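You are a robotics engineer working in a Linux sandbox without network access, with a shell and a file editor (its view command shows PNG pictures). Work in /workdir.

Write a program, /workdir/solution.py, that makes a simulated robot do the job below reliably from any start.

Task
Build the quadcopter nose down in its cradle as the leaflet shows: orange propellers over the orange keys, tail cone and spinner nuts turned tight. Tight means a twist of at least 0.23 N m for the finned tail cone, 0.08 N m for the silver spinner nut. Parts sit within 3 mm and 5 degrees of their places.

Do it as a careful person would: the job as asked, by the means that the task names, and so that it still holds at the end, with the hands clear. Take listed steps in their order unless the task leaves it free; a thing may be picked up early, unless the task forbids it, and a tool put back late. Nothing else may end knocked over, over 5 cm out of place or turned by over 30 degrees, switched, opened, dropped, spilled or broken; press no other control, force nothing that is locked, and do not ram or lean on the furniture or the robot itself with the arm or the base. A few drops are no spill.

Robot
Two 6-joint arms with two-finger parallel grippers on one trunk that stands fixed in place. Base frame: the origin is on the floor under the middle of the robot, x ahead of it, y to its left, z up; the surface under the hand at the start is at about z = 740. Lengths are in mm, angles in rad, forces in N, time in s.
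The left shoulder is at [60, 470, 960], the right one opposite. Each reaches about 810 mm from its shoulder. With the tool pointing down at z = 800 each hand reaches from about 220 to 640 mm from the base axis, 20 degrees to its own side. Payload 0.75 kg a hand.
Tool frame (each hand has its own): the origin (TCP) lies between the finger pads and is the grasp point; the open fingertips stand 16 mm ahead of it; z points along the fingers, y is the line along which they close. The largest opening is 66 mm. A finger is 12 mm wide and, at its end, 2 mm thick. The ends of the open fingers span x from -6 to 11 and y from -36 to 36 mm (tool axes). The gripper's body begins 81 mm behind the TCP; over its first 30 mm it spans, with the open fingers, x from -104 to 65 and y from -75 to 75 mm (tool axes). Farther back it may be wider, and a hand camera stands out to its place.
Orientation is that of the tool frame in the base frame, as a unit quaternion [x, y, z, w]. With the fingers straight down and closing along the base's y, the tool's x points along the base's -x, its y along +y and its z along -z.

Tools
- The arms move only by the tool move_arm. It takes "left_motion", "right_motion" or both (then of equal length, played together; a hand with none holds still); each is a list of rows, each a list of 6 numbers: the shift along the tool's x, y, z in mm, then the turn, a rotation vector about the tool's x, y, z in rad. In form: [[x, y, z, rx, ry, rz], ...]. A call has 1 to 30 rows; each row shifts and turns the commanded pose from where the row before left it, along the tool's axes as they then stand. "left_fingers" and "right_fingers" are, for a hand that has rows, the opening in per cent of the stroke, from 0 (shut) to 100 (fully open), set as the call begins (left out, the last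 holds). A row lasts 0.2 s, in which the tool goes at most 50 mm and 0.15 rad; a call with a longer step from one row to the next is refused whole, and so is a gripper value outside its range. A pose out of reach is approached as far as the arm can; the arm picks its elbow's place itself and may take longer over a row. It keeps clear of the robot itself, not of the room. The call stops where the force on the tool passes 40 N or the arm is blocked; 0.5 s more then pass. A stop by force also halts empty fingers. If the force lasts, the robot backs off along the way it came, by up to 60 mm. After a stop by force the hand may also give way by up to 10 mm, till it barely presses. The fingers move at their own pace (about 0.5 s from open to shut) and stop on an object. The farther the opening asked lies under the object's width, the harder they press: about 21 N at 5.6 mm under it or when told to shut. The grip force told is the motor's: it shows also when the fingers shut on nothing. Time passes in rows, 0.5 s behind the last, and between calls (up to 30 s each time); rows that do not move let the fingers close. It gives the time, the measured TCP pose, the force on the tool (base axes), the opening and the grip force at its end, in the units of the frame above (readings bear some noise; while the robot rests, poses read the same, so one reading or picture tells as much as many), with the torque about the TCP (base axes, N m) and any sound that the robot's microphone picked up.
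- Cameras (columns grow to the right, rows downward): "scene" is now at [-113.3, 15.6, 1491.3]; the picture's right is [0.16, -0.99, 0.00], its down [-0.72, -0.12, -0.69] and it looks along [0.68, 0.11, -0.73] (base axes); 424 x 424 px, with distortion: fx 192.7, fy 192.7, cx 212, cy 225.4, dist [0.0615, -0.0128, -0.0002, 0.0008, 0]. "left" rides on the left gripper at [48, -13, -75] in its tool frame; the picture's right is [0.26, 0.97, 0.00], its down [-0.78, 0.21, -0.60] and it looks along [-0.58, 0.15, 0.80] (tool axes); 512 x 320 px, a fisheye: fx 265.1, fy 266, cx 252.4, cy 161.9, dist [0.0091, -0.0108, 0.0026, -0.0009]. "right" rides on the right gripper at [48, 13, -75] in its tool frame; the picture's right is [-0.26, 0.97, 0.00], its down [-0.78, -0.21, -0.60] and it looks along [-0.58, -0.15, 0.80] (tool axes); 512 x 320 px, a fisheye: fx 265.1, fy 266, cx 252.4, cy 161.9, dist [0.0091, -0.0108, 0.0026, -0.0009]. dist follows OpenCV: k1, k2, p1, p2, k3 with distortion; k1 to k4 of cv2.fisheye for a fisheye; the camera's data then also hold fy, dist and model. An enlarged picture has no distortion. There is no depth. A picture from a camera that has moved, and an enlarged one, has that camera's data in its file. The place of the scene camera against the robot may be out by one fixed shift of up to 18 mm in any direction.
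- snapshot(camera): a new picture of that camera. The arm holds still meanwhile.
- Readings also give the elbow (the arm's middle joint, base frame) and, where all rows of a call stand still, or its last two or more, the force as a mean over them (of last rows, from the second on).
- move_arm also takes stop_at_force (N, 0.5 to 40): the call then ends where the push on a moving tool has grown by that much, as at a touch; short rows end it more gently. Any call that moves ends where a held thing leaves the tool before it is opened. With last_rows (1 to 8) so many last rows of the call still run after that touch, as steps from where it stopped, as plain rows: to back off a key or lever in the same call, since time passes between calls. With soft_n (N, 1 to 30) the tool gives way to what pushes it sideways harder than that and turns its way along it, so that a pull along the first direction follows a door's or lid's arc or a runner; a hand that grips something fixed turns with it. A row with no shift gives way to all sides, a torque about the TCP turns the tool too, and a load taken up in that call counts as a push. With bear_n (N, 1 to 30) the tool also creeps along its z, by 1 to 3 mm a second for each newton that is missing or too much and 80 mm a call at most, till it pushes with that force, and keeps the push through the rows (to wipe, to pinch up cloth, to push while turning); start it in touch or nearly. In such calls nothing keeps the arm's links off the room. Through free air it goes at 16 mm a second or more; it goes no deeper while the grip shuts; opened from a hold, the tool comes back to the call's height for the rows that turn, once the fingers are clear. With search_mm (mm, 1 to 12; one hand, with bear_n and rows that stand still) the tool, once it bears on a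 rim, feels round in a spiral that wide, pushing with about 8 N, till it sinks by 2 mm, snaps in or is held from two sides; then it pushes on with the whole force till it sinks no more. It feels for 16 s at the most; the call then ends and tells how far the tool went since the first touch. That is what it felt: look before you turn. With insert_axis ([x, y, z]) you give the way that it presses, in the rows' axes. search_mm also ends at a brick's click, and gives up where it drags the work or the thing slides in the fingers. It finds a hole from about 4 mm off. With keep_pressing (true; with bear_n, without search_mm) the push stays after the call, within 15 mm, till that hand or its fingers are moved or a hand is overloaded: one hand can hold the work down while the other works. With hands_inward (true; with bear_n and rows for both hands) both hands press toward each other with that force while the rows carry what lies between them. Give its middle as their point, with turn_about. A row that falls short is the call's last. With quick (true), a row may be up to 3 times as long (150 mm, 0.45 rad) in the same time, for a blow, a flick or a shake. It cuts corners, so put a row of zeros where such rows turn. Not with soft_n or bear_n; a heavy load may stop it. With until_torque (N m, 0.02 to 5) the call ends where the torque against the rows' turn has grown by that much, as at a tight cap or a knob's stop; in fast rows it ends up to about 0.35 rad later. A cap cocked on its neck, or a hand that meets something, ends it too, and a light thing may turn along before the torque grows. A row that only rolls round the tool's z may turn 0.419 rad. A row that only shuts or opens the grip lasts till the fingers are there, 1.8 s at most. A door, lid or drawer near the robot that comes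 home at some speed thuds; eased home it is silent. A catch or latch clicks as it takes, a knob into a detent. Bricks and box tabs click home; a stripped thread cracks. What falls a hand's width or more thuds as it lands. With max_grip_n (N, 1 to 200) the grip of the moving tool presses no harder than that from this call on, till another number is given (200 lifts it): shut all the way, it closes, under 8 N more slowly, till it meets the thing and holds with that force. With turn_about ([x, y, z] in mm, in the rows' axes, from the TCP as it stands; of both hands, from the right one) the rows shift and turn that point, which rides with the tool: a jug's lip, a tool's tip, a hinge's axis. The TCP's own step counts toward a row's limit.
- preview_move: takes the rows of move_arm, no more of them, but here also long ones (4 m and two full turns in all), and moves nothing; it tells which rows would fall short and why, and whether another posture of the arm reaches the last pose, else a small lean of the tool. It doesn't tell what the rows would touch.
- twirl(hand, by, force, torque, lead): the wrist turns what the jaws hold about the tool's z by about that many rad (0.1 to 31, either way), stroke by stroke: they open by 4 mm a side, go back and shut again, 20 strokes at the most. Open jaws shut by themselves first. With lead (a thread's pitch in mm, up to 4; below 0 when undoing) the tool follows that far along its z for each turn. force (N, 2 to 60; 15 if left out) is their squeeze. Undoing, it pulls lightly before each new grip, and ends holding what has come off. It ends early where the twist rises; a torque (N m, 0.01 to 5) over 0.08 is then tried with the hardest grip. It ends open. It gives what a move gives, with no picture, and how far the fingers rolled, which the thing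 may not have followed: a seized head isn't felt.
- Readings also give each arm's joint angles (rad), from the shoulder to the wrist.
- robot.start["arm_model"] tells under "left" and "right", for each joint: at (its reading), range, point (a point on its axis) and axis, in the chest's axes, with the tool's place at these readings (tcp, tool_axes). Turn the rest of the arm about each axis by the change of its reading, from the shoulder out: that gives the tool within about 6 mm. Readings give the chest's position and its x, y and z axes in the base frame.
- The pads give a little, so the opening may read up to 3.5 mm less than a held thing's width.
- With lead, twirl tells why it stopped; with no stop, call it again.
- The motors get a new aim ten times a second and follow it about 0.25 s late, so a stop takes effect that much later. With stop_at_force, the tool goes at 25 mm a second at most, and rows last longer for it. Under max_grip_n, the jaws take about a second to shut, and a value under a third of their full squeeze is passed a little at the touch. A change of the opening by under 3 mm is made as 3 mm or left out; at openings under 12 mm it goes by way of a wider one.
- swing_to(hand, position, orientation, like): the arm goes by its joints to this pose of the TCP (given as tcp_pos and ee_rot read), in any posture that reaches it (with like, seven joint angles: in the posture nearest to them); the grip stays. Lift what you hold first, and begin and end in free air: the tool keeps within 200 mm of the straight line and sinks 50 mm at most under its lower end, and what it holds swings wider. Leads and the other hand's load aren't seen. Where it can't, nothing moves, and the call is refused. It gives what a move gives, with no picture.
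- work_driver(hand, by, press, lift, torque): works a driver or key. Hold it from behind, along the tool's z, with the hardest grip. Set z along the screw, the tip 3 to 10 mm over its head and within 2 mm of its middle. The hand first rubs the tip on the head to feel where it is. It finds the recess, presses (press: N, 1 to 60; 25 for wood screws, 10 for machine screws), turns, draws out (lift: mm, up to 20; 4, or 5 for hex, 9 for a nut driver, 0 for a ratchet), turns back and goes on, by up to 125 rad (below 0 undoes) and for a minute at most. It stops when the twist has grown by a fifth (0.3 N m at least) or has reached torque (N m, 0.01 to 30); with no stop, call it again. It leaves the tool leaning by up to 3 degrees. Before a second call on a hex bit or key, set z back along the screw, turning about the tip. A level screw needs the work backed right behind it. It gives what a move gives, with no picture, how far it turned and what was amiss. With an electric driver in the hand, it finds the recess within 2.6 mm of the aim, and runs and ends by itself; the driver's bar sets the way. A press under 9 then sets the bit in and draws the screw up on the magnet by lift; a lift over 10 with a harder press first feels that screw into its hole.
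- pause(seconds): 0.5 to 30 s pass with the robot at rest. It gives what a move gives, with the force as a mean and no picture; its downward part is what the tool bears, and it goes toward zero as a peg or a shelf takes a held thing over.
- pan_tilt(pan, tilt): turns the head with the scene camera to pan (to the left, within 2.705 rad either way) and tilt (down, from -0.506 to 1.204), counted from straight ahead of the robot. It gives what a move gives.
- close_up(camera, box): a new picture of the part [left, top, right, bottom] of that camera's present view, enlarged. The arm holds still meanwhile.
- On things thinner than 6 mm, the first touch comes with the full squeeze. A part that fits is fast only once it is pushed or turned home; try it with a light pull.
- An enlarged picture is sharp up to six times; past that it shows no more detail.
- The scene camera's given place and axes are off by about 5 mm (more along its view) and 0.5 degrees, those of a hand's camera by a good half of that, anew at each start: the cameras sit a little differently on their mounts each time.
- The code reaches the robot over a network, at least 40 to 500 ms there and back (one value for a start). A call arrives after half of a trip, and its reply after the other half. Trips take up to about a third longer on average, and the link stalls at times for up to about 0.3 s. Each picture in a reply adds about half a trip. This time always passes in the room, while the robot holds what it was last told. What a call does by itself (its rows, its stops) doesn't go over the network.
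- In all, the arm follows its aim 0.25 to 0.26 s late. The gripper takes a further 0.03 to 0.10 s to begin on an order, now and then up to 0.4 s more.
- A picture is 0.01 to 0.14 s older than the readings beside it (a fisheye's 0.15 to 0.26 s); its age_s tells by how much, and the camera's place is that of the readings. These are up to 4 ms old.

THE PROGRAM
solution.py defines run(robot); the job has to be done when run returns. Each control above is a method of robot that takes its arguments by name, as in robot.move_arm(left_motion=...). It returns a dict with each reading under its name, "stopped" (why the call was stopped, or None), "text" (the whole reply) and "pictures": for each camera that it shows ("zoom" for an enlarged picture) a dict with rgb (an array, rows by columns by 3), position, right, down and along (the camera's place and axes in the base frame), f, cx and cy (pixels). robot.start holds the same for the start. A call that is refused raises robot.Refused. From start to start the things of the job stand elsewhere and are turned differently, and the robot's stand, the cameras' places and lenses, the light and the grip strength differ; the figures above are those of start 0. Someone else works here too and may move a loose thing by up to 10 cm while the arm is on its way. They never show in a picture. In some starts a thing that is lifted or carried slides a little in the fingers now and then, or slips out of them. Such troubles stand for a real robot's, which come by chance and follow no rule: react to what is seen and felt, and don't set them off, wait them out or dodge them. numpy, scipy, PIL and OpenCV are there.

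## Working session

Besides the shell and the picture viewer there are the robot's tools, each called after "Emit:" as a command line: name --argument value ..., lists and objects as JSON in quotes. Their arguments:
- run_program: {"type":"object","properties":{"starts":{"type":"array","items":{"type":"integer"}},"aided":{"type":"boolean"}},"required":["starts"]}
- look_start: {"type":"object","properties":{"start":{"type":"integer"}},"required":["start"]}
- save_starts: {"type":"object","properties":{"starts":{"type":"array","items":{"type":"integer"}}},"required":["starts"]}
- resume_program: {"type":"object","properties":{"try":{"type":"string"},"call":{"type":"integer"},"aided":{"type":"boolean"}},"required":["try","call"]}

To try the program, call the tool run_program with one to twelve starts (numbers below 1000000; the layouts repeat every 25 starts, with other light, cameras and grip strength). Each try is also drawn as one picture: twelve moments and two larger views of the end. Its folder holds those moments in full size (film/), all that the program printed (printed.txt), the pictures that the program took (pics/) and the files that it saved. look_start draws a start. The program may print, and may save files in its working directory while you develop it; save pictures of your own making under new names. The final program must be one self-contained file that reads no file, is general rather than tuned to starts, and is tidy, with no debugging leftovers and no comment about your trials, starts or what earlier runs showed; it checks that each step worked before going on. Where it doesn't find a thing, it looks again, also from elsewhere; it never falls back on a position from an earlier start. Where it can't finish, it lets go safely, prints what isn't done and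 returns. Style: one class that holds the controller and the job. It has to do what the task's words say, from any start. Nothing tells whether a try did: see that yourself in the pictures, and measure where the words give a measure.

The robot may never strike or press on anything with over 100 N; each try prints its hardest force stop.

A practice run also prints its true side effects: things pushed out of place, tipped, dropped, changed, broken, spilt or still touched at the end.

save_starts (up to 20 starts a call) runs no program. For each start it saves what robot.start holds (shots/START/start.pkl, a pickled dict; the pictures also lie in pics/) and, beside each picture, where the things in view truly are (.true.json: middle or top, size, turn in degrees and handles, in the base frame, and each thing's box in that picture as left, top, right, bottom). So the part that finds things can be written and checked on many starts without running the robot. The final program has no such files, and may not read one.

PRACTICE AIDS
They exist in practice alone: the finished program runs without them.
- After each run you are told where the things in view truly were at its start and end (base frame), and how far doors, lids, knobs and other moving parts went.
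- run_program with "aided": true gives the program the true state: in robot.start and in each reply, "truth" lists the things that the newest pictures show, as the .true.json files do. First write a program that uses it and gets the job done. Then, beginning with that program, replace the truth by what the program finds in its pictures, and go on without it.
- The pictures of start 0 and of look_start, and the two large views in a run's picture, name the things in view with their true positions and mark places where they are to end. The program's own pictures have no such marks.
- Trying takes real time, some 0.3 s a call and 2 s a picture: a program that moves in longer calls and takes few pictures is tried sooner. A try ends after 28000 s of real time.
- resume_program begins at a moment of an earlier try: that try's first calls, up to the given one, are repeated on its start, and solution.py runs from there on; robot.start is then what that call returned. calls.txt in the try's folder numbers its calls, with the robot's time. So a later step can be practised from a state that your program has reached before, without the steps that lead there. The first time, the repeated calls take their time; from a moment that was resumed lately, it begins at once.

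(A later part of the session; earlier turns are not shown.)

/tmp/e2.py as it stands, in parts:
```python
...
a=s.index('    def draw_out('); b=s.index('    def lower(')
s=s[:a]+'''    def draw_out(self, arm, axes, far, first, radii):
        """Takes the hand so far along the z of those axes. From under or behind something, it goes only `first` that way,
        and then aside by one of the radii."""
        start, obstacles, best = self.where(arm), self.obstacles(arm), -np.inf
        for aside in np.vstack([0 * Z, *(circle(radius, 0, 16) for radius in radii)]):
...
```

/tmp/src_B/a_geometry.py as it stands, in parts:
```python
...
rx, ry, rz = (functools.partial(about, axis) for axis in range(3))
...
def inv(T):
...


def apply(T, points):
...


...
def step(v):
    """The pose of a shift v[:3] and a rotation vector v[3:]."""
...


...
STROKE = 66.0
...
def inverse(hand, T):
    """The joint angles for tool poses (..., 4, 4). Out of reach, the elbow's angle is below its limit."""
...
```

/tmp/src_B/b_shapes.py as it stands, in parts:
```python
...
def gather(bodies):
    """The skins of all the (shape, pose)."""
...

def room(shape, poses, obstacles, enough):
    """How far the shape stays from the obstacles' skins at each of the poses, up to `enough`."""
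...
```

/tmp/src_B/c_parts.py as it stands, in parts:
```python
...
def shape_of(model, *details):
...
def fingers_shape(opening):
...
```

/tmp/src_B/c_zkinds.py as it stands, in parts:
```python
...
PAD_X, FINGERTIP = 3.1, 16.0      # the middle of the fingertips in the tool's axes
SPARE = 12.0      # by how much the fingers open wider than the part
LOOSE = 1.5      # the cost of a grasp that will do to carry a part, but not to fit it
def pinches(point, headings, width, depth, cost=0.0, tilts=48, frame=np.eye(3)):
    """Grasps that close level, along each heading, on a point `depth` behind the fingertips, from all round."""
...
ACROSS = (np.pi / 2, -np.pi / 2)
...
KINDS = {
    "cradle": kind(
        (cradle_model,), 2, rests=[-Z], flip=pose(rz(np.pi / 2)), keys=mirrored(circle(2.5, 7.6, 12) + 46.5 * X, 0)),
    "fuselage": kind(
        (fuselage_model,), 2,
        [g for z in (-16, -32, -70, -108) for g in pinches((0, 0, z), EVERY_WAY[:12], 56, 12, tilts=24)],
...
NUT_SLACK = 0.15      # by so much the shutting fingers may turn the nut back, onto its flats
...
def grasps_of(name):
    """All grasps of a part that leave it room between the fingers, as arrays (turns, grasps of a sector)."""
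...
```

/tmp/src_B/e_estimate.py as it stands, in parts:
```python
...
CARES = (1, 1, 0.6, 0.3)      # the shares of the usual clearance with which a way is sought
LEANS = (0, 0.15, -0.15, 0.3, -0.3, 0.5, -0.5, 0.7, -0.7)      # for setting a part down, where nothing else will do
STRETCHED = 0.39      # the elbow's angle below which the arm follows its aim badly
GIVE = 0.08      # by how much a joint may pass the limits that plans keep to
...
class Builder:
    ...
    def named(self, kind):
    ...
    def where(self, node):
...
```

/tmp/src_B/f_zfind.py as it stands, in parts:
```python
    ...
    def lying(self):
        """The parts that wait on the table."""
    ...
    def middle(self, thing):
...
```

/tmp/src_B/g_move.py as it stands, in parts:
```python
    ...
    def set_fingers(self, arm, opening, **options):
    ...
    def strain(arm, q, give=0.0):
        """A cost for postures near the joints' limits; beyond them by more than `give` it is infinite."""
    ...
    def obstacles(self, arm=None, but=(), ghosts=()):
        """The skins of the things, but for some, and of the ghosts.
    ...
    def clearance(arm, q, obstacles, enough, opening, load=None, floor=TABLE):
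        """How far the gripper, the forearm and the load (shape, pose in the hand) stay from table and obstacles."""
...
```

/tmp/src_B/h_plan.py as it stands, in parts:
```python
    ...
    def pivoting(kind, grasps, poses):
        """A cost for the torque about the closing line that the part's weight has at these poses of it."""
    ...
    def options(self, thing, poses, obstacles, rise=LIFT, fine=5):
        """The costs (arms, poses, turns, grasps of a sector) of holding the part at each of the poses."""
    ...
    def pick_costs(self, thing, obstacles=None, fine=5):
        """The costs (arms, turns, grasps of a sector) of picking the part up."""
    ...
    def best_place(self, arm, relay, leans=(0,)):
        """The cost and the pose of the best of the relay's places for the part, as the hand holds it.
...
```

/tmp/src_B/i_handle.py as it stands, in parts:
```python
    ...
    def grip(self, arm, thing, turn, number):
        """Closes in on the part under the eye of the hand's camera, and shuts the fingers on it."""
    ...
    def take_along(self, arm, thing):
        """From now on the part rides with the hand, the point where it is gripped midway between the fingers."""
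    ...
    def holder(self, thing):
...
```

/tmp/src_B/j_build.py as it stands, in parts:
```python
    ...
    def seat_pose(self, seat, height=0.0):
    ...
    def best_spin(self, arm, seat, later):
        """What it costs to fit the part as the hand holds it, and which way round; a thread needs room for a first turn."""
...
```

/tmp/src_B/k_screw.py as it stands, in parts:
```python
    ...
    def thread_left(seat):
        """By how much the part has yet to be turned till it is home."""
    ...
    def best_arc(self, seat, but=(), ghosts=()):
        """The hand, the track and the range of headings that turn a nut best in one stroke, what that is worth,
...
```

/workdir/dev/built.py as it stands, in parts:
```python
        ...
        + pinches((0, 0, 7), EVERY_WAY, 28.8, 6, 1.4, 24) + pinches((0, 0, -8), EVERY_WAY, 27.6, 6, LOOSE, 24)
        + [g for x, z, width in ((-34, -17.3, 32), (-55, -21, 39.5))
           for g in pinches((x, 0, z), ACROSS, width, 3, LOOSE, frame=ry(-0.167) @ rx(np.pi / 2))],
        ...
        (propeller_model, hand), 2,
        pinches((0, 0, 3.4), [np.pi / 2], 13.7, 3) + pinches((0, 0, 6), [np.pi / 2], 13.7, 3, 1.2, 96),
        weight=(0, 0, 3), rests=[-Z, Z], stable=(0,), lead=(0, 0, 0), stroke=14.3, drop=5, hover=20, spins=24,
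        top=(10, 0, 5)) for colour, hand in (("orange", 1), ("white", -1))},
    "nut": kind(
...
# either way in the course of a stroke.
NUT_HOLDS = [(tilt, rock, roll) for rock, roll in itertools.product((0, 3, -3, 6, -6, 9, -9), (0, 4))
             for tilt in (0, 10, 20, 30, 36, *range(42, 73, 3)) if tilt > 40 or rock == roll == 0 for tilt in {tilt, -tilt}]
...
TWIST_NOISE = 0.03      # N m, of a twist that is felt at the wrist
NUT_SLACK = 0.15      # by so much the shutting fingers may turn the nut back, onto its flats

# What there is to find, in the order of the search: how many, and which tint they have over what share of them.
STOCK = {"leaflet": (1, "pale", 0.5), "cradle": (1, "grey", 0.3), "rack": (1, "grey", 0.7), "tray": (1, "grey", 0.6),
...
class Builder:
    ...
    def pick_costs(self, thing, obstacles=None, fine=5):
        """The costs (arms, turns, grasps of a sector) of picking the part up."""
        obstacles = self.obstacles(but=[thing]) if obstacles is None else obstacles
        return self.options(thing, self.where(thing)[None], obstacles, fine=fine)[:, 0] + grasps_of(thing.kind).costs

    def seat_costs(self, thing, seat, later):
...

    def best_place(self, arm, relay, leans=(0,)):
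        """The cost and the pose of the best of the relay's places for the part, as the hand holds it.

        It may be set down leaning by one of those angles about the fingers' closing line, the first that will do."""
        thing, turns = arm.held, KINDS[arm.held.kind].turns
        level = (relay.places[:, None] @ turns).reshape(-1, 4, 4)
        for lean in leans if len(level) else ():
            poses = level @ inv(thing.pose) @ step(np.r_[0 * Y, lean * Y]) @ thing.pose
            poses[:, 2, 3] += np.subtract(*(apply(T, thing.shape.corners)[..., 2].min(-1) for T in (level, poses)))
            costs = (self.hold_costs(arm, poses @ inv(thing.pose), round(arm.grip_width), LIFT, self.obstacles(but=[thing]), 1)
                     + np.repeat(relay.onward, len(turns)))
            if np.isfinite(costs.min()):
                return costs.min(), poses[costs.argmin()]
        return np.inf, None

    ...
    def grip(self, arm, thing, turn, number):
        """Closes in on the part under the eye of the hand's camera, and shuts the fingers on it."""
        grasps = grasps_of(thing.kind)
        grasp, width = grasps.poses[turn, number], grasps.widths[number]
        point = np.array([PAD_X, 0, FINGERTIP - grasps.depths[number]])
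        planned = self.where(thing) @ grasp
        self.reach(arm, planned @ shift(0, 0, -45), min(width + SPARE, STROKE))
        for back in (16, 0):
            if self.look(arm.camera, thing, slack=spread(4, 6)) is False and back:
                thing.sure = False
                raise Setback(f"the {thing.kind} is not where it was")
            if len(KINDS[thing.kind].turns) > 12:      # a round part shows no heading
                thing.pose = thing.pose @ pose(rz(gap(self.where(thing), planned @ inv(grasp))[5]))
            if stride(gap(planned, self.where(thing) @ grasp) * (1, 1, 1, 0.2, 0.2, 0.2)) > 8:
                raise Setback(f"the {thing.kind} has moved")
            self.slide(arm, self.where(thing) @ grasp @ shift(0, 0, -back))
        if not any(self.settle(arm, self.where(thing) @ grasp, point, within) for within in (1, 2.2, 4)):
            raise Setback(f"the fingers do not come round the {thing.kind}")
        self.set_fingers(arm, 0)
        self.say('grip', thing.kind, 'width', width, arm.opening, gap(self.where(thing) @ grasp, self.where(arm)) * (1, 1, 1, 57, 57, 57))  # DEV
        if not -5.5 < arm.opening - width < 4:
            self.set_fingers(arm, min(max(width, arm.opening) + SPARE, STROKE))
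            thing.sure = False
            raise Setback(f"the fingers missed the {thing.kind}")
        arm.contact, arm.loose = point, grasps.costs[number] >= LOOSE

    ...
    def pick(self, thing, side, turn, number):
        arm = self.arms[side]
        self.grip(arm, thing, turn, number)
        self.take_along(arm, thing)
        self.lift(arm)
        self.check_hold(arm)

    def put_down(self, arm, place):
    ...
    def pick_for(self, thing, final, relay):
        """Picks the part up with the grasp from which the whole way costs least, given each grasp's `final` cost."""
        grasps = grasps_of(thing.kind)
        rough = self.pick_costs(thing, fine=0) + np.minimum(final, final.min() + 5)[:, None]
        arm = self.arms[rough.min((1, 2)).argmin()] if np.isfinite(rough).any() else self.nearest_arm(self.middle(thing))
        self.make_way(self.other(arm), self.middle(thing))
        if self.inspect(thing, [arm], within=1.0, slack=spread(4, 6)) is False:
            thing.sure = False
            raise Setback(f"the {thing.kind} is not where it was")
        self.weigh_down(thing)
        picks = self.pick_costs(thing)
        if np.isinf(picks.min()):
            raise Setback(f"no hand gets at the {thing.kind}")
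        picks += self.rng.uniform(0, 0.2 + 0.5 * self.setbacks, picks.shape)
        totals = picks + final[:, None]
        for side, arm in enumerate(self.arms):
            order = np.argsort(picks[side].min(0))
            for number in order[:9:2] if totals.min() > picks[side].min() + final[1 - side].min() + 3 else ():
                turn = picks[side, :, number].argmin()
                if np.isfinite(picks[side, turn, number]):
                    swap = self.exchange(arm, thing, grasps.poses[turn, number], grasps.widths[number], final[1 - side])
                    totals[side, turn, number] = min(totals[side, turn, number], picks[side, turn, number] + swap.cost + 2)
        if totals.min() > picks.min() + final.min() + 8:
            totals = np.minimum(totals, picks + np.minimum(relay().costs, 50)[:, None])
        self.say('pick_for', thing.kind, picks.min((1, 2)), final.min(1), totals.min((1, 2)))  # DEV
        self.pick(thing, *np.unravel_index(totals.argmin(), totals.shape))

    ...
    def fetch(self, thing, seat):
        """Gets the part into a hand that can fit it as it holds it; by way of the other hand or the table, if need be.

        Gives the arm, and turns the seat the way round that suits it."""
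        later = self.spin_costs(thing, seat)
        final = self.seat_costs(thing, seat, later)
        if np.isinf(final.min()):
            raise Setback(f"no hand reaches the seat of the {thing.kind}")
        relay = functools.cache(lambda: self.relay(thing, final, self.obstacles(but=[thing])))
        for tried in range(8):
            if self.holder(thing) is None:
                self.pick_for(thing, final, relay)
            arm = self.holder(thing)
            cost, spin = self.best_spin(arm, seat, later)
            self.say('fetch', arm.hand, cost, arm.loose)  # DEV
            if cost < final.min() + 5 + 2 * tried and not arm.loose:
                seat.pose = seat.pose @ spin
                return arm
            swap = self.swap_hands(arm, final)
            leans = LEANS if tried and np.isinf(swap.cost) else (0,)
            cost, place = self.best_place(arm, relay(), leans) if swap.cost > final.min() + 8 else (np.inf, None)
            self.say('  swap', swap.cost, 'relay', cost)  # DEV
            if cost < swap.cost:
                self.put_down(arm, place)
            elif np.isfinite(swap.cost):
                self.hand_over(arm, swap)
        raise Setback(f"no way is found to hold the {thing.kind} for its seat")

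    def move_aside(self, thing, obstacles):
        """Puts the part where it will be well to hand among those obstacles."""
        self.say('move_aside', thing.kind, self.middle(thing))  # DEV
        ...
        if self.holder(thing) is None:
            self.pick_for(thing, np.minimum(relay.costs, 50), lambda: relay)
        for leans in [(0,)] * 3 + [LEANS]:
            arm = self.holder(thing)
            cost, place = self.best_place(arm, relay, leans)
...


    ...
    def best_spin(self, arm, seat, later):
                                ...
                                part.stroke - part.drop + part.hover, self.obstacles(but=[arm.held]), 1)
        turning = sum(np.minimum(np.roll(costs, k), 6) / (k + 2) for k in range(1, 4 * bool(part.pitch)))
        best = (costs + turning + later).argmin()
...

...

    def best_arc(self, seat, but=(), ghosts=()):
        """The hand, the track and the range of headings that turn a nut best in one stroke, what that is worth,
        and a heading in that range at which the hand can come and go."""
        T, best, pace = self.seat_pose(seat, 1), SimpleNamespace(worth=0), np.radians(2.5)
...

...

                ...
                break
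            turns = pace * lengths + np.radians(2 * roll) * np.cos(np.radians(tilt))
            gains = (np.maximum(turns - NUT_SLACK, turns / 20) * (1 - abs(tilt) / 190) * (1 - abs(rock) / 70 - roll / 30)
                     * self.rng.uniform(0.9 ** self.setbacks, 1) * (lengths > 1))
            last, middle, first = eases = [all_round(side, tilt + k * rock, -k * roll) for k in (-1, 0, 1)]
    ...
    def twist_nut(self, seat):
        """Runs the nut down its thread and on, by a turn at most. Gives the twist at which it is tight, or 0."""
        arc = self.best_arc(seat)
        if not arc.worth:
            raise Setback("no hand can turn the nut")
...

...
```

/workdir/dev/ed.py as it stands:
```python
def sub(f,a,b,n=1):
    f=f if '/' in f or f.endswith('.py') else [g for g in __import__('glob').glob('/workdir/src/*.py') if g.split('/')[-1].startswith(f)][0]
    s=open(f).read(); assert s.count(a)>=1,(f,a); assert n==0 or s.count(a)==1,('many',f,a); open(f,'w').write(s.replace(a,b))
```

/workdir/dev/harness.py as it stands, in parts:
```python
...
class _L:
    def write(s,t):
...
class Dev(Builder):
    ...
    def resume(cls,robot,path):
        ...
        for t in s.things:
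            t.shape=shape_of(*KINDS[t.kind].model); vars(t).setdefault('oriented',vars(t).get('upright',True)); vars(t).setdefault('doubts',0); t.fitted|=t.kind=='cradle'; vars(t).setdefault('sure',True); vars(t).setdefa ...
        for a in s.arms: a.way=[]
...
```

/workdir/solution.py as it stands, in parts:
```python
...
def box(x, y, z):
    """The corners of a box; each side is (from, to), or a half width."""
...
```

```bash
cd /workdir/dev; cat > /tmp/edit1.py <<'E'
from ed import sub
sub('c_zkinds', """for x, z, width in ((-34, -17.3, 32), (-55, -21, 39.5))""", """for x, z, width in ((-34, -17.3, 32), (-55, -21, 39.5), (-67, -23, 43.7))""")
sub('c_zkinds', """pinches((0, 0, 6), [np.pi / 2], 13.7, 3, 1.2, 96),
        weight=(0, 0, 3), rests=[-Z, Z], stable=(0,),""", """pinches((0, 0, 6), [np.pi / 2], 13.7, 3, 1.2, 96)
        + pinches((0, 0, 3.1), ACROSS, 6.2, 2, LOOSE, frame=rx(np.pi / 2)),
        weight=(0, 0, 3), rests=[-Z, Z, Y], stable=(0,),""")
sub('c_zkinds', """itertools.product((0, 3, -3, 6, -6, 9, -9), (0, 4))""", """itertools.product((0, 3, -3, 6, -6, 9, -9), (0, 4, 9, 14))""")
sub('c_zkinds', """NUT_SLACK = 0.15      # by so much the shutting fingers may turn the nut back, onto its flats
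""", """NUT_SLACK = 0.15      # by so much the shutting fingers may turn the nut back, onto its flats
NUT_SLIDE = 0.35      # in strokes shorter than this the fingers only slide back onto the flats of a stiff nut
""")
sub('e_estimate', """LEANS = (0, 0.15, -0.15, 0.3, -0.3, 0.5, -0.5, 0.7, -0.7)      # for setting a part down, where nothing else will do
""", """LEVEL = [0 * Y]
LEANS = LEVEL + [way * lean for lean in (0.15 * Y, 0.3 * Y, 0.5 * Y, 0.7 * Y, 0.85 * X) for way in (1, -1)]
""")
sub('h_plan', '''        obstacles = self.obstacles(but=[thing]) if obstacles is None else obstacles
        return self.options(thing, self.where(thing)[None], obstacles, fine=fine)[:, 0] + grasps_of(thing.kind).costs
''', '''        obstacles, grasps = self.obstacles(but=[thing]) if obstacles is None else obstacles, grasps_of(thing.kind)
        costs = self.options(thing, self.where(thing)[None], obstacles, fine=fine)[:, 0] + grasps.costs
        for width in np.unique(grasps.widths):      # the fingers may also shut on a neighbour
            i = np.isfinite(costs).any(0) & (grasps.widths == width)
            costs[:, i] += fine * (room(fingers_shape(round(width)), self.where(thing) @ grasps.poses[i], obstacles, 1) < 0)
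        return costs
''')
sub('h_plan', """    def best_place(self, arm, relay, leans=(0,)):""", """    def best_place(self, arm, relay, leans):""")
sub('h_plan', """        It may be set down leaning by one of those angles about the fingers' closing line, the first that will do.\"\"\"""",
 """        It is set down with the first of those turns of the tool that will do; one about x leaves room for the lower finger.\"\"\"""")
sub('h_plan', """step(np.r_[0 * Y, lean * Y]) @ thing.pose
            poses[:, 2, 3] += np.subtract(*(apply(T, thing.shape.corners)[..., 2].min(-1) for T in (level, poses)))
""", """step(np.r_[0 * Y, lean]) @ thing.pose
            poses[:, 2, 3] += np.subtract(*(apply(T, thing.shape.corners)[..., 2].min(-1) for T in (level, poses)))
            poses[:, 2, 3] += 5 * abs(lean[0])
""")
sub('i_handle', """leans = LEANS if tried and np.isinf(swap.cost) else (0,)""", """leans = LEANS if tried and np.isinf(swap.cost) else LEVEL""")
sub('i_handle', """for leans in [(0,)] * 3 + [LEANS]:""", """for leans in (LEVEL, LEVEL, LEVEL, LEANS):""")
sub('i_handle', """self.set_fingers(arm, min(max(width, arm.opening) + SPARE, STROKE))""", """self.set_fingers(arm, min(max(width + SPARE, arm.opening + 4), STROKE))""")
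sub('i_handle', """        arm = self.arms[side]
        self.grip(arm, thing, turn, number)
        self.take_along(arm, thing)
""", """        arm = self.arms[side]
        thing.failed.append(grasps_of(thing.kind).poses[turn, number])
        self.grip(arm, thing, turn, number)
        thing.failed.clear()
        self.take_along(arm, thing)
""")
sub('i_handle', """        picks += self.rng.uniform(0, 0.2 + 0.5 * self.setbacks, picks.shape)
""", """        picks += self.rng.uniform(0, 0.2 + 0.5 * self.setbacks, picks.shape)
        picks += 1.5 * sum(np.linalg.norm((grasps.poses - grasp)[..., :3, 3], axis=-1) < 10 for grasp in thing.failed)
""")
sub('i_handle', """        for tried in range(8):
            if self.holder(thing) is None:""", """        stale = self.holder(thing) and self.setbacks % 3 == 2      # a hold that keeps failing is to be changed
        for tried in range(8):
            if self.holder(thing) is None:""")
sub('i_handle', """if cost < final.min() + 5 + 2 * tried and not arm.loose:""", """if cost < final.min() + 5 + 2 * tried and not arm.loose and (tried or not stale):""")
sub('j_build', """        turning = sum(""", """        above = self.seat_pose(seat, part.stroke + part.hover) @ part.spins @ inv(arm.held.pose)
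        costs[np.isinf(self.strain(arm, inverse(arm.hand, above), GIVE))] = np.inf
        turning = sum(""")
sub('k_screw', """    def best_arc(self, seat, but=(), ghosts=()):
        \"\"\"The hand, the track and the range of headings that turn a nut best in one stroke, what that is worth,
        and a heading in that range at which the hand can come and go.\"\"\"""", """    def best_arc(self, seat, but=(), ghosts=(), stiff=False):
        \"\"\"The hand, the track and the range of headings that turn a nut best in one stroke, what that is worth,
        and a heading in that range at which the hand can come and go. For a stiff nut the tool may roll widely.\"\"\"""")
sub('k_screw', """                break
            turns = pace * lengths""", """                break
            if roll > 4 and not stiff:
                continue
            turns = pace * lengths""")
sub('k_screw', """            gains = (np.maximum(turns - NUT_SLACK, turns / 20) * (1 - abs(tilt) / 190) * (1 - abs(rock) / 70 - roll / 30)
                     * self.rng.uniform(0.9 ** self.setbacks, 1) * (lengths > 1))""", """            gains = (np.maximum(turns - (NUT_SLIDE if stiff else NUT_SLACK), turns / 20) * (1 - abs(tilt) / 190)
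                     * (1 - abs(rock) / 70 - min(roll, 5) / 30) * self.rng.uniform(0.9 ** self.setbacks, 1) * (lengths > 1))""")
sub('k_screw', """        arc = self.best_arc(seat)
""", """        arc = self.best_arc(seat, stiff=self.thread_left(seat) < 0)
""")
E
PYTHONPATH=. python3 /tmp/edit1.py; grep -n "def add_thing" -A10 ../src/e_estimate.py; sed -n 1,14p ../src/e_estimate.py; grep -n "def post_model" -A4 ../src/c_parts.py; cat core.py; cat /tmp/solution_dev.py
```

```text
55:    def add_thing(self, kind, T, cov):
56-        self.things.append(self.add_node(T, cov, kind=kind, shape=shape_of(*KINDS[kind].model), fitted=False,
57-                                         sure=False, doubts=0, oriented=int(KINDS[kind].flip is None), moves=0))
58-        return self.things[-1]
59-
60-    def say(self, *words):   # DEV
61-        pass   # DEV
62-
63-    def named(self, kind):
64-        return [thing for thing in self.things if thing.kind == kind]
65-
# ---------------------------------------------------------------- the controller and the job

SAG = np.array([0, 2.6, 3.6, 9.0, 9.0, 9.0]) * 1e-3         # how far a joint stays off its aim, per N m of weight
FRICTION = np.array([4.8, 10.5, 7.5, 3.6, 2.6, 5.0]) * 1e-3     # and by its friction
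PLAY = spread(0.25, 0.05)
LIFT = 50.0
CARES = (1, 1, 0.6, 0.3)      # the shares of the usual clearance with which a way is sought
LEVEL = [0 * Y]
LEANS = LEVEL + [way * lean for lean in (0.15 * Y, 0.3 * Y, 0.5 * Y, 0.7 * Y, 0.85 * X) for way in (1, -1)]
STRETCHED = 0.39      # the elbow's angle below which the arm follows its aim badly
GIVE = 0.08      # by how much a joint may pass the limits that plans keep to
Setback = RuntimeError      # raised where a step did not work out


109:def post_model():
110-    """From the top of the post on which a propeller waits."""
111-    return [solid(lathe([(4.5, -12), (4.5, 0)], 12)), solid(lathe([(2.5, 0), (2.5, 6)], 12))], []
112-
113-
import glob as _g, os as _o
def _build():
    return ''.join(open(f).read()+('' if f.split('/')[-1][0] in 'efghijkl' else '\n\n') for f in ['/workdir/src/_head.py']+sorted(_g.glob('/workdir/src/[a-z]_*.py')))
_s=_build()
if not _o.path.exists('/workdir/dev/built.py') or open('/workdir/dev/built.py').read()!=_s:
    open(f'/workdir/dev/built.{_o.getpid()}','w').write(_s); _o.replace(f'/workdir/dev/built.{_o.getpid()}','/workdir/dev/built.py')
exec(compile(_s,'/workdir/dev/built.py','exec'),globals())
import sys; sys.path.insert(0,'/workdir/dev')
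from harness import *
@guarded
def run(robot,box):
    b=Dev(robot); box.append(b); b.in_row=5; b.most=14; b.limit=5500; b.build()
```

```bash
cd /workdir/dev; cat > /tmp/edit2.py <<'E'
from ed import sub
sub('k_screw', "min(roll, 5) / 30", "roll ** 0.5 / 15")
sub('e_estimate', """shape=shape_of(*KINDS[kind].model), fitted=False,
                                         sure=False, doubts=0, oriented=int(KINDS[kind].flip is None), moves=0))""", """shape=shape_of(*KINDS[kind].model), fitted=False, sure=False,
                                         doubts=0, oriented=int(KINDS[kind].flip is None), moves=0, failed=[]))""")
sub('/workdir/dev/harness.py', "vars(t).setdefault('moves',0)", "vars(t).setdefault('moves',0); vars(t).setdefault('failed',[])")
E
PYTHONPATH=. python3 /tmp/edit2.py; cat > /tmp/an2.py <<'E'
import sys; sys.path.insert(0,'/workdir/dev')
from harness import *
class R:
    Refused=Exception; start=None
b=Dev.resume(R(),f'/workdir/runs/059_start215/ck_t1.pkl')
for w in b.lying():
    G=grasps_of(w.kind); c=b.pick_costs(w); c0=b.options(w,b.where(w)[None],b.obstacles(but=[w]))[:,0]+G.costs
    k=np.unravel_index(c.argmin(),c.shape); print(w.kind,b.middle(w),round(c0.min(),2),round(c.min(),2),G.widths[k[2]],(b.where(w)@G.poses[k[1],k[2]])[:3,2],len(G.widths))
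G=grasps_of('orange propeller'); print((G.widths==6.2).sum(), G.poses[0,G.widths==6.2][:,:3,2])
for run in ('059_start218','059_start246'):
    b=Dev.resume(R(),f'/workdir/runs/{run}/ck_s13.pkl'); seat=b.seats[12]; b.setbacks=0
    for stiff in (False,True):
        t=time.time(); a=b.best_arc(seat,stiff=stiff); print(run,stiff,a.arm.hand,a.hold,np.degrees([a.start,a.end,a.gate]),a.worth,time.time()-t)
b=Dev.resume(R(),f'/workdir/runs/059_start220/ck_t1.pkl'); print(b.best_spin(b.arms[1],b.seats[13],np.zeros(4))[0])
E
OPENBLAS_NUM_THREADS=1 python3 /tmp/an2.py; grep -n "CHECKPOINT" ../runs/059_start246/log.txt | tail -8;  grep -n "CHECKPOINT" ../runs/059_start238/log.txt | tail -8
```

```text
fuselage [ 511.01 -205.36  831.97] 0.01 0.01 56 [-0. -0. -1.] 723
pack [411.4  -63.54 770.74] 0.06 0.06 30.4 [-0.  0. -1.] 384
controller [ 571.37 -358.43  759.88] 0.03 0.03 27.6 [ 0.01  0.   -1.  ] 309
cone [608.06 -76.49 775.53] 0.94 0.94 55.5 [ 0.49  0.1  -0.87] 449
wing [382.64 373.51 775.97] 0.48 0.48 9.0 [-0.03  0.02 -1.  ] 1024
wing [684.55 286.45 774.2 ] 1.61 1.61 28.8 [ 0.28 -0.07 -0.96] 1024
wing [612.71 161.81 774.06] 1.62 1.62 28.8 [ 0.19 -0.22 -0.96] 1024
wing [471.67 331.46 757.8 ] 8.77 8.77 28.8 [ 0.38  0.56 -0.74] 1024
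orange propeller [ 380.84 -218.96  762.49] 0.11 0.11 13.7 [-0.01 -0.01 -1.  ] 240
orange propeller [ 430.97 -214.28  762.35] 0.24 0.24 13.7 [ 0.17 -0.35 -0.92] 240
white propeller [ 392.91 -325.59  762.37] 0.12 0.12 13.7 [-0.02 -0.02 -1.  ] 240
white propeller [ 442.45 -320.21  762.39] 0.12 0.12 13.7 [ 0.01 -0.   -1.  ] 240
nut [ 280.28 -327.24  755.05] 0.48 0.48 16 [-0.03  0.07 -1.  ] 96
nut [300.28  36.55 748.52] 0.63 0.63 16 [ 0. -0. -1.] 96
nut [257.42 -97.   749.46] 0.43 0.43 16 [-0.01  0.01 -1.  ] 96
nut [ 518.92 -123.73  749.01] 0.87 0.87 16 [ 0.01  0.   -1.  ] 96
96 [[ 0.   -1.    0.  ]
 [ 0.13 -0.99  0.  ]
 [ 0.26 -0.97  0.  ]
 [ 0.38 -0.92  0.  ]
 [ 0.5  -0.87  0.  ]
 [ 0.61 -0.79  0.  ]
 [ 0.71 -0.71  0.  ]
 [ 0.79 -0.61  0.  ]
 [ 0.87 -0.5   0.  ]
 [ 0.92 -0.38  0.  ]
 [ 0.97 -0.26  0.  ]
 [ 0.99 -0.13  0.  ]
 [ 1.   -0.    0.  ]
 [ 0.99  0.13 -0.  ]
 [ 0.97  0.26 -0.  ]
 [ 0.92  0.38 -0.  ]
 [ 0.87  0.5  -0.  ]
 [ 0.79  0.61 -0.  ]
 [ 0.71  0.71 -0.  ]
 [ 0.61  0.79 -0.  ]
 [ 0.5   0.87 -0.  ]
 [ 0.38  0.92 -0.  ]
 [ 0.26  0.97 -0.  ]
 [ 0.13  0.99 -0.  ]
 [ 0.    1.   -0.  ]
 [-0.13  0.99 -0.  ]
 [-0.26  0.97 -0.  ]
 [-0.38  0.92 -0.  ]
 [-0.5   0.87 -0.  ]
 [-0.61  0.79 -0.  ]
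 [-0.71  0.71 -0.  ]
 [-0.79  0.61 -0.  ]
 [-0.87  0.5  -0.  ]
 [-0.92  0.38 -0.  ]
 [-0.97  0.26 -0.  ]
 [-0.99  0.13 -0.  ]
 [-1.    0.   -0.  ]
 [-0.99 -0.13  0.  ]
 [-0.97 -0.26  0.  ]
 [-0.92 -0.38  0.  ]
 [-0.87 -0.5   0.  ]
 [-0.79 -0.61  0.  ]
 [-0.71 -0.71  0.  ]
 [-0.61 -0.79  0.  ]
 [-0.5  -0.87  0.  ]
 [-0.38 -0.92  0.  ]
 [-0.26 -0.97  0.  ]
 [-0.13 -0.99  0.  ]
 [ 0.   -1.    0.  ]
 [-0.13 -0.99  0.  ]
 [-0.26 -0.97  0.  ]
 [-0.38 -0.92  0.  ]
 [-0.5  -0.87 -0.  ]
 [-0.61 -0.79 -0.  ]
 [-0.71 -0.71 -0.  ]
 [-0.79 -0.61 -0.  ]
 [-0.87 -0.5  -0.  ]
 [-0.92 -0.38 -0.  ]
 [-0.97 -0.26 -0.  ]
 [-0.99 -0.13 -0.  ]
 [-1.   -0.   -0.  ]
 [-0.99  0.13 -0.  ]
 [-0.97  0.26 -0.  ]
 [-0.92  0.38 -0.  ]
 [-0.87  0.5  -0.  ]
 [-0.79  0.61 -0.  ]
 [-0.71  0.71 -0.  ]
 [-0.61  0.79 -0.  ]
 [-0.5   0.87 -0.  ]
 [-0.38  0.92 -0.  ]
 [-0.26  0.97 -0.  ]
 [-0.13  0.99 -0.  ]
 [-0.    1.   -0.  ]
 [ 0.13  0.99 -0.  ]
 [ 0.26  0.97 -0.  ]
 [ 0.38  0.92 -0.  ]
 [ 0.5   0.87  0.  ]
 [ 0.61  0.79  0.  ]
 [ 0.71  0.71  0.  ]
 [ 0.79  0.61  0.  ]
 [ 0.87  0.5   0.  ]
 [ 0.92  0.38  0.  ]
 [ 0.97  0.26  0.  ]
 [ 0.99  0.13  0.  ]
 [ 1.    0.    0.  ]
 [ 0.99 -0.13  0.  ]
 [ 0.97 -0.26  0.  ]
 [ 0.92 -0.38  0.  ]
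 [ 0.87 -0.5   0.  ]
 [ 0.79 -0.61  0.  ]
 [ 0.71 -0.71  0.  ]
 [ 0.61 -0.79  0.  ]
 [ 0.5  -0.87  0.  ]
 [ 0.38 -0.92  0.  ]
 [ 0.26 -0.97  0.  ]
 [ 0.13 -0.99  0.  ]]
059_start218 False left (-72, 3, 0) [307.5 280.  285. ] 0.15504365024906874 0.9166915416717529
059_start218 True left (-60, 6, 14) [302.5 285.  302.5] 0.08300778841600871 1.679656982421875
059_start246 False left (66, -9, 4) [157.5 145.  157.5] 0.03237404224996183 0.8353512287139893
059_start246 True left (60, -9, 14) [160.  147.5 152.5] 0.02334696987960111 2.173004627227783
inf
1401:[2665s cpu232 c2150] CHECKPOINT t8 555 MB
1438:[2760s cpu238 c2210] CHECKPOINT t9 555 MB
1497:[2928s cpu244 c2322] CHECKPOINT t10 555 MB
1933:[3849s cpu269 c3002] CHECKPOINT s13 555 MB
2072:[4220s cpu283 c3205] CHECKPOINT s14 555 MB
2099:[4266s cpu288 c3239] CHECKPOINT t11 555 MB
2215:[4624s cpu303 c3416] CHECKPOINT s15 555 MB
2322:[4980s cpu318 c3593] CHECKPOINT s16 555 MB
764:[1294s cpu150 c1024] CHECKPOINT s10 555 MB
777:[1323s cpu153 c1039] CHECKPOINT t2 555 MB
800:[1379s cpu170 c1084] CHECKPOINT t3 573 MB
856:[1550s cpu209 c1214] CHECKPOINT t4 573 MB
878:[1589s cpu221 c1253] CHECKPOINT t5 573 MB
907:[1663s cpu238 c1308] CHECKPOINT t6 573 MB
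932:[1716s cpu251 c1346] CHECKPOINT t7 573 MB
974:[1716s cpu251 c1346] CHECKPOINT fail 573 MB
```

```bash
cd /workdir/dev; cat > /tmp/edit3.py <<'E'
from ed import sub
sub('c_zkinds', "ACROSS, 6.2, 2, LOOSE, frame=rx(np.pi / 2))", "ACROSS, 6.2, 2, LOOSE, 12, rx(np.pi / 2))")
E
PYTHONPATH=. python3 /tmp/edit3.py; cat > /tmp/an2.py <<'E'
import sys; sys.path.insert(0,'/workdir/dev')
from harness import *
class R:
    Refused=Exception; start=None
b=Dev.resume(R(),f'/workdir/runs/059_start215/ck_t1.pkl')
w=min(b.named('wing'),key=lambda t:np.linalg.norm(b.middle(t)-(472,331,758)))
G=grasps_of('wing'); c=b.pick_costs(w); arm=b.arms[0]; ob=b.obstacles(but=[w]); rack=b.named('rack')[0]
for k in np.flatnonzero(G.widths==43.7):
    T=b.where(w)@G.poses[0,k]; q=inverse('left',T)
    if T[2,2]<0: print('  ',k,round(c[0,0,k],2),T[:3,2],apply(inv(b.where(rack))@T,(PAD_X,0,16)),b.strain(arm,q),b.clearance(arm,q[None],ob,7,55.7),b.clearance(arm,q[None],ob,7,43.7),room(fingers_shape(56),T[None],ob,7),b.pivoting('wing',G.poses[0,k],b.where(w)))
print(apply(inv(b.where(rack))@b.where(w),np.array([(-86.6,0,0),(-86.6,0,-50),(0,0,0),(0,0,15),(-67,0,-2),(-67,0,-44)])))
E
OPENBLAS_NUM_THREADS=1 python3 /tmp/an2.py
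```

```text
   1015 inf [ 0.29  0.69 -0.66] [81.63 69.14 13.83] 0.32183199872725454 [-2.66] [-4.16] [-2.66] 1.8745573277685947
   1016 inf [ 0.24  0.61 -0.75] [81.51 68.89 13.55] 0.2983421117884924 [-2.19] [-3.05] [-2.19] 1.8856766151687554
   1017 17.28 [ 0.19  0.52 -0.83] [81.38 68.61 13.31] 0.2707546676017704 [-0.52] [-1.6] [-0.52] 1.8981402512896712
   1018 17.2 [ 0.19  0.52 -0.83] [81.38 68.61 13.31] 0.1910213597429109 [-0.52] [-1.6] [-0.52] 1.8981402512896712
   1019 inf [ 0.24  0.61 -0.75] [81.51 68.89 13.55] 0.19953626450780682 [-2.35] [-3.99] [-2.35] 1.8856766151687554
   1020 inf [ 0.29  0.69 -0.66] [81.63 69.14 13.83] 0.20709590667001399 [-2.66] [-4.16] [-2.66] 1.8745573277685947
[[ 62.57  91.    16.5 ]
 [111.28  80.45  12.61]
 [ 44.63   6.42  21.35]
 [ 30.02   9.59  22.52]
 [ 60.46  71.44  17.44]
 [101.38  62.57  14.17]]
```

```bash
cd /workdir/dev; grep -n "def fingers" -A22 ../src/c_parts.py | head -60; cat > /tmp/an3.py <<'E'
import sys; sys.path.insert(0,'/workdir/dev')
from harness import *
class R:
    Refused=Exception; start=None
b=Dev.resume(R(),f'/workdir/runs/059_start215/ck_t1.pkl')
w=min(b.named('wing'),key=lambda t:np.linalg.norm(b.middle(t)-(472,331,758)))
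arm=b.arms[0]; ob=b.obstacles(but=[w]); body=gather([(w.shape,np.eye(4))])
for x,z,wd,fr in ((-55,-21,39.5,.167),(-67,-23,43.7,.167),(-67,-23,45,.167),(-65,-22.7,44,.167),(-72,-24,48,.1),(-78,-25,50,0),(-81,-25,50.4,0)):
    P=np.array([g[0] for g in pinches((x,0,z),ACROSS,wd,3,frame=ry(-fr)@rx(np.pi/2))]); T=b.where(w)@P; i=np.flatnonzero(T[:,2,2]<-0.95)
    print(x,wd,'self',room(fingers_shape(round(wd+3)),P[i],body,1),'\n   open',room(fingers_shape(round(wd+12)),P[i],body,3),'\n   obst',room(fingers_shape(round(wd+12)),T[i],ob,7),room(fingers_shape(round(wd)),T[i],ob,7))
E
OPENBLAS_NUM_THREADS=1 python3 /tmp/an3.py
```

```text
179:def fingers_shape(opening):
180-    fingers = finger_model()[0]
181-    return make_shape([solid((s.points + Y * opening / 2) * (1, side, 1), drawn=s.drawn)
182-                       for s in fingers for side in (1, -1)])
-55 39.5 self [1.   0.84 1.   1.   1.   1.   1.   0.93] 
   open [3. 3. 3. 3. 3. 3. 3. 3.] 
   obst [-0.86 -0.9  -0.79 -0.82 -0.86 -0.82 -0.79 -0.9 ] [-2.8  -2.52 -3.02 -3.02 -2.8  -3.02 -3.02 -2.52]
-67 43.7 self [-0.27 -0.32 -0.3  -0.22 -0.15 -0.22 -0.3  -0.32] 
   open [3. 3. 3. 3. 3. 3. 3. 3.] 
   obst [0.6  0.75 0.58 0.54 0.6  0.54 0.58 0.75] [-0.77  0.09 -0.6  -1.07 -0.91 -1.2  -0.83  0.09]
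-67 45 self [0.09 0.01 0.2  0.28 0.09 0.28 0.2  0.01] 
   open [3. 3. 3. 3. 3. 3. 3. 3.] 
   obst [0.13 0.28 0.11 0.07 0.13 0.07 0.11 0.28] [-0.52  0.59 -0.6  -0.9  -0.52 -1.03 -0.83  0.31]
-65 44 self [ 0.2  -0.1   1.    0.87  0.38  1.    1.   -0.1 ] 
   open [3. 3. 3. 3. 3. 3. 3. 3.] 
   obst [0.57 0.62 0.72 0.6  0.57 0.6  0.72 0.62] [-0.82 -0.21 -1.84 -1.51 -0.99 -1.7  -1.84 -0.37]
-72 48 self [0.85 0.93 0.88 0.76 0.85 0.79 0.9  0.93] 
   open [3. 3. 3. 3. 3. 3. 3. 3.] 
   obst [-1.37  0.88 -1.98 -1.62 -0.47 -1.62 -1.98  0.36] [3.35 3.42 2.44 3.25 3.25 2.74 2.31 3.42]
-78 50 self [1. 1. 1. 1. 1. 1. 1. 1.] 
   open [3. 3. 3. 3. 3. 3. 3. 3.] 
   obst [3.3  2.84 1.27 2.97 3.3  2.97 0.57 2.84] [3.5  2.81 1.86 3.45 3.5  3.45 1.16 2.81]
-81 50.4 self [1. 1. 1. 1. 1. 1. 1. 1.] 
   open [3. 3. 3. 3. 3. 3. 3. 3.] 
   obst [3.07 2.49 2.13 2.85 3.02 2.85 2.13 2.49] [3.38 2.81 3.04 3.59 3.38 3.59 2.99 2.81]
```

```bash
cd /workdir/dev; cat > /tmp/edit4.py <<'E'
from ed import sub
sub('c_zkinds', """(-55, -21, 39.5), (-67, -23, 43.7))
           for g in pinches((x, 0, z), ACROSS, width, 3, LOOSE, frame=ry(-0.167) @ rx(np.pi / 2))],""", """(-55, -21, 39.5))
           for g in pinches((x, 0, z), ACROSS, width, 3, LOOSE, frame=ry(-0.167) @ rx(np.pi / 2))]
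        + pinches((-79, 0, -25.1), ACROSS, 50.2, 3, LOOSE, 24, rx(np.pi / 2)),""")
E
PYTHONPATH=. python3 /tmp/edit4.py; sed -i 's/43.7/50.2/g; s/55.7/62.2/; s/fingers_shape(56)/fingers_shape(62)/' /tmp/an2.py; OPENBLAS_NUM_THREADS=1 python3 /tmp/an2.py
cat > /tmp/mkresume.py <<'E'
import sys
ck,recover,body=sys.argv[1],int(sys.argv[2]),sys.argv[3]
open('/workdir/solution.py','w').write(f'''import sys; sys.path.insert(0,'/workdir/dev')
from harness import *
@guarded
def run(robot,box):
    b=Dev.resume(robot,'/workdir/runs/{ck}.pkl'); box.append(b); b.in_row=5; b.ntr=0; b.most=8; b.limit=b.now+1500
    if {recover}: b.setbacks=1; b.recover()
    {body}
''')
E
python3 /tmp/mkresume.py 059_start215/ck_t1 1 "[t.__dict__.update(moves=0) for t in b.things]; b.attempt(b.advance); b.attempt(b.advance)"; cat ../solution.py
```

```text
   1012 4.44 [-0.09 -0.03 -1.  ] [85.19 78.17 11.99] 0.1245126239355132 [3.12] [3.5] [3.12] 2.3557582556293424
   1013 4.67 [-0.16 -0.28 -0.95] [85.03 77.41 12.13] 0.14570477564778173 [2.55] [2.24] [2.55] 2.386436854415662
   1014 5.13 [-0.22 -0.51 -0.83] [84.91 76.72 12.47] 0.16420100167360452 [1.42] [1.99] [1.42] 2.414557496900729
   1015 5.45 [-0.26 -0.7  -0.66] [84.82 76.13 12.98] 0.18850305704277612 [0.94] [2.06] [0.94] 2.438203807770745
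   1016 inf [-0.29 -0.85 -0.45] [84.78 75.69 13.62] 0.49654323441614623 [-31.09] [-31.09] [0.89] 2.4557643300172955
   1017 inf [-0.3  -0.93 -0.2 ] [84.78 75.42 14.36] inf [-72.72] [-72.72] [-1.93] 2.4660423430694127
   1028 inf [ 0.14  0.65 -0.74] [85.7  80.27 12.74] 0.2882000501283859 [-2.19] [-2.73] [-2.19] 2.269296247185702
   1029 inf [ 0.06  0.45 -0.89] [85.53 79.65 12.3 ] 0.23868802390521285 [-1.15] [-1.73] [-1.15] 2.295121815417367
   1030 4.75 [-0.01  0.22 -0.98] [85.36 78.93 12.04] 0.17578314255129465 [2.09] [2.22] [2.09] 2.3246123963502767
   1031 4.46 [-0.09 -0.03 -1.  ] [85.19 78.17 11.99] 0.14412138351284748 [3.12] [3.5] [3.12] 2.3557582556293424
   1032 4.96 [-0.01  0.22 -0.98] [85.36 78.93 12.04] 0.1480653030388038 [1.38] [1.97] [1.38] 2.3246123963502767
   1033 inf [ 0.06  0.45 -0.89] [85.53 79.65 12.3 ] 0.1686704423218792 [-1.15] [-1.76] [-1.15] 2.295121815417367
   1034 inf [ 0.14  0.65 -0.74] [85.7  80.27 12.74] 0.18619894053953648 [-2.19] [-2.73] [-2.19] 2.269296247185702
   1045 inf [-0.3  -0.93 -0.2 ] [84.78 75.42 14.36] 1.348661720645652 [-28.97] [-28.97] [-1.46] 2.4660423430694127
   1046 6.09 [-0.29 -0.85 -0.45] [84.78 75.69 13.62] 0.5672733786338642 [0.66] [0.66] [0.95] 2.4557643300172955
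   1047 5.56 [-0.26 -0.7  -0.66] [84.82 76.13 12.98] 0.2977917068938543 [0.95] [2.12] [0.95] 2.438203807770745
   1048 5.23 [-0.22 -0.51 -0.83] [84.91 76.72 12.47] 0.2582632441477876 [1.42] [1.98] [1.42] 2.414557496900729
   1049 4.73 [-0.16 -0.28 -0.95] [85.03 77.41 12.13] 0.20777099345139993 [2.55] [2.23] [2.55] 2.386436854415662
[[ 62.57  91.    16.5 ]
 [111.28  80.45  12.61]
 [ 44.63   6.42  21.35]
 [ 30.02   9.59  22.52]
 [ 60.46  71.44  17.44]
 [101.38  62.57  14.17]]
import sys; sys.path.insert(0,'/workdir/dev')
from harness import *
@guarded
def run(robot,box):
    b=Dev.resume(robot,'/workdir/runs/059_start215/ck_t1.pkl'); box.append(b); b.in_row=5; b.ntr=0; b.most=8; b.limit=b.now+1500
    if 1: b.setbacks=1; b.recover()
    [t.__dict__.update(moves=0) for t in b.things]; b.attempt(b.advance); b.attempt(b.advance)
```

Emit:
resume_program --try "059_start215" --call 98

```text
start 215: the program ran to its end; ended at 389 s after 182 calls; force stops 0; side effects: none; picture: runs/060_start215/film.png
truly, at the start (base frame, mm): keyed fuselage middle [510.0, -207.0, 832.0], turned -84.0 degrees; green slim pack middle [411.0, -64.0, 770.0], turned 6.0 degrees; round controller middle [569.0, -360.0, 759.0], turned -4.0 degrees; motor wing middle [473.0, 329.0, 758.0], turned -107.0 degrees; orange propeller middle [381.0, -220.0, 761.0], turned -64.0 degrees; motor wing middle [384.0, 372.0, 777.0], turned 131.0 degrees; white propeller middle [392.0, -326.0, 761.0], turned -64.0 degrees; motor wing middle [685.0, 284.0, 775.0], turned 106.0 degrees; orange propeller middle [430.0, -215.0, 761.0], turned -64.0 degrees; motor wing middle [614.0, 159.0, 775.0], turned 70.0 degrees; white propeller middle [441.0, -321.0, 761.0], turned -64.0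 degrees; finned tail cone middle [608.0, -78.0, 775.0], turned 56.0 degrees; silver spinner nut middle [258.0, -98.0, 749.0], turned -81.0 degrees; silver spinner nut middle [300.0, 37.0, 749.0], turned -136.0 degrees; silver spinner nut middle [519.0, -125.0, 749.0], turned -52.0 degrees; silver spinner nut middle [280.0, -327.0, 755.0], turned -98.0 degrees
truly, at the end (base frame, mm): keyed fuselage middle [490.0, 50.0, 838.0], turned -90.0 degrees; green slim pack middle [411.0, -64.0, 770.0], turned 6.0 degrees; round controller middle [569.0, -360.0, 759.0], turned -4.0 degrees; motor wing middle [474.0, 329.0, 758.0], turned -107.0 degrees; orange propeller middle [381.0, -220.0, 761.0], turned -64.0 degrees; motor wing middle [561.0, 49.0, 914.0], turned 0.0 degrees; white propeller middle [392.0, -326.0, 761.0], turned -64.0 degrees; motor wing middle [685.0, 284.0, 775.0], turned 106.0 degrees; orange propeller middle [430.0, -215.0, 761.0], turned -64.0 degrees; motor wing middle [614.0, 159.0, 775.0], turned 70.0 degrees; white propeller middle [441.0, -321.0, 761.0], turned -64.0 degrees; finned tail cone middle [608.0, -78.0, 775.0], turned 56.0 degrees; silver spinner nut middle [258.0, -98.0, 749.0], turned -81.0 degrees; silver spinner nut middle [300.0, 37.0, 749.0], turned -136.0 degrees; silver spinner nut middle [280.0, -327.0, 755.0], turned -98.0 degrees; wing holder middle [410.0, 295.0, 755.0], turned -95.0 degrees
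```

```bash
cd /workdir; grep CHECKPOINT runs/060_start215/log.txt; tail -2 runs/060_start215/calls.txt; python3 /tmp/mkresume.py 060_start215/ck_s2 0 "w=min(b.named('wing'),key=lambda t:np.linalg.norm(b.middle(t)-(472,331,758))); b.choose=lambda seat: w; b.attempt(b.advance)"
```

```text
[276s cpu14 c194] CHECKPOINT s1 324 MB
[388s cpu26 c280] CHECKPOINT s2 324 MB
279 388.6 s close_up
280 389.1 s close_up
```

Emit:
resume_program --try "060_start215" --call 280

```text
start 215: the program crashed; ended at 493 s after 86 calls; force stops 0; side effects: none; picture: runs/061_start215/film.png
truly, at the start (base frame, mm): keyed fuselage middle [510.0, -207.0, 832.0], turned -84.0 degrees; green slim pack middle [411.0, -64.0, 770.0], turned 6.0 degrees; round controller middle [569.0, -360.0, 759.0], turned -4.0 degrees; motor wing middle [473.0, 329.0, 758.0], turned -107.0 degrees; orange propeller middle [381.0, -220.0, 761.0], turned -64.0 degrees; motor wing middle [384.0, 372.0, 777.0], turned 131.0 degrees; white propeller middle [392.0, -326.0, 761.0], turned -64.0 degrees; motor wing middle [685.0, 284.0, 775.0], turned 106.0 degrees; orange propeller middle [430.0, -215.0, 761.0], turned -64.0 degrees; motor wing middle [614.0, 159.0, 775.0], turned 70.0 degrees; white propeller middle [441.0, -321.0, 761.0], turned -64.0 degrees; finned tail cone middle [608.0, -78.0, 775.0], turned 56.0 degrees; silver spinner nut middle [258.0, -98.0, 749.0], turned -81.0 degrees; silver spinner nut middle [300.0, 37.0, 749.0], turned -136.0 degrees; silver spinner nut middle [519.0, -125.0, 749.0], turned -52.0 degrees; silver spinner nut middle [280.0, -327.0, 755.0], turned -98.0 degrees
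truly, at the end (base frame, mm): keyed fuselage middle [490.0, 50.0, 838.0], turned -90.0 degrees; green slim pack middle [411.0, -64.0, 770.0], turned 6.0 degrees; round controller middle [569.0, -360.0, 759.0], turned -4.0 degrees; motor wing middle [493.0, -20.0, 914.0], turned -90.0 degrees; orange propeller middle [381.0, -220.0, 761.0], turned -64.0 degrees; motor wing middle [570.0, 50.0, 943.0], turned 0.0 degrees; white propeller middle [392.0, -326.0, 761.0], turned -64.0 degrees; motor wing middle [685.0, 284.0, 775.0], turned 106.0 degrees; orange propeller middle [430.0, -215.0, 761.0], turned -64.0 degrees; motor wing middle [614.0, 159.0, 775.0], turned 70.0 degrees; white propeller middle [441.0, -321.0, 761.0], turned -64.0 degrees; finned tail cone middle [608.0, -78.0, 775.0], turned 56.0 degrees; silver spinner nut middle [300.0, 37.0, 749.0], turned -136.0 degrees; wing holder middle [410.0, 295.0, 755.0], turned -95.0 degrees; leaflet middle [802.0, -22.0, 873.0], turned -86.0 degrees; craft parts holder middle [418.0, -291.0, 752.0], turned -84.0 degrees
 last):
  File "/workdir/dev/built.py", line 2843, in attempt
    return task()
  File "/workdir/dev/built.py", line 2856, in advance
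    self.install(seat)
    ~~~~~~~~~~~~^^^^^^
  File "/workdir/dev/harness.py", line 81, in install
    super().install(seat); s.checkpoint(f's{sum(x.done for x in s.seats)}')
                           ~~~~~~~~~~~~^^^^^^^^^^^^^^^^^^^^^^^^^^^^^^^^^^^^
  File "/workdir/dev/harness.py", line 86, in checkpoint
    pickle.dump(d,open(f'ck_{name}.pkl','wb'))
    ~~~~~~~~~~~^^^^^^^^^^^^^^^^^^^^^^^^^^^^^^^
AttributeError: Can't get local object 'run.<locals>.<lambda>'

During handling of the above exception, another exception occurred:

Traceback (most recent call last):
  File "/workdir/dev/harness.py", line 112, in run
    try: f(robot,box)
         ~^^^^^^^^^^^
  File "solution.py", line 7, in run
    w=min(b.named('wing'),key=lambda t:np.linalg.norm(b.middle(t)-(472,331,758))); b.choose=lambda seat: w; b.attempt(b.advance)
                                                                                                            ~~~~~~~~~^^^^^^^^^^^
  File "/workdir/dev/built.py", line 2846, in attempt
    self.troubled(error)  # DEV
    ~~~~~~~~~~~~~^^^^^^^
  File "/workdir/dev/harness.py", line 78, in troubled
    s.say('SETBACK',repr(error),' < '.join(f'{f.name}:{f.lineno}' for f in traceback.extract_tb(error.__traceback__)[:0:-1])); s.ntr=getattr(s,'ntr',0)+1; s.checkpoint(f't{s.ntr}')
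                                                                                                                                                           ~~~~~~~~~~~~^^^^^^^^^^^^^
  File "/workdir/dev/harness.py", line 86, in checkpoint
    pickle.dump(d,open(f'ck_{name}.pkl','wb'))
    ~~~~~~~~~~~^^^^^^^^^^^^^^^^^^^^^^^^^^^^^^^
AttributeError: Can't get local object 'run.<locals>.<lambda>'

During handling of the above exception, another exception occurred:

Traceback (most recent call last):
  File "/workdir/dev/harness.py", line 115, in run
    if box: box[0].checkpoint('fail')
            ~~~~~~~~~~~~~~~~~^^^^^^^^
  File "/workdir/dev/harness.py", line 86, in checkpoint
    pickle.dump(d,open(f'ck_{name}.pkl','wb'))
    ~~~~~~~~~~~^^^^^^^^^^^^^^^^^^^^^^^^^^^^^^^
AttributeError: Can't get local object 'run.<locals>.<lambda>'
```

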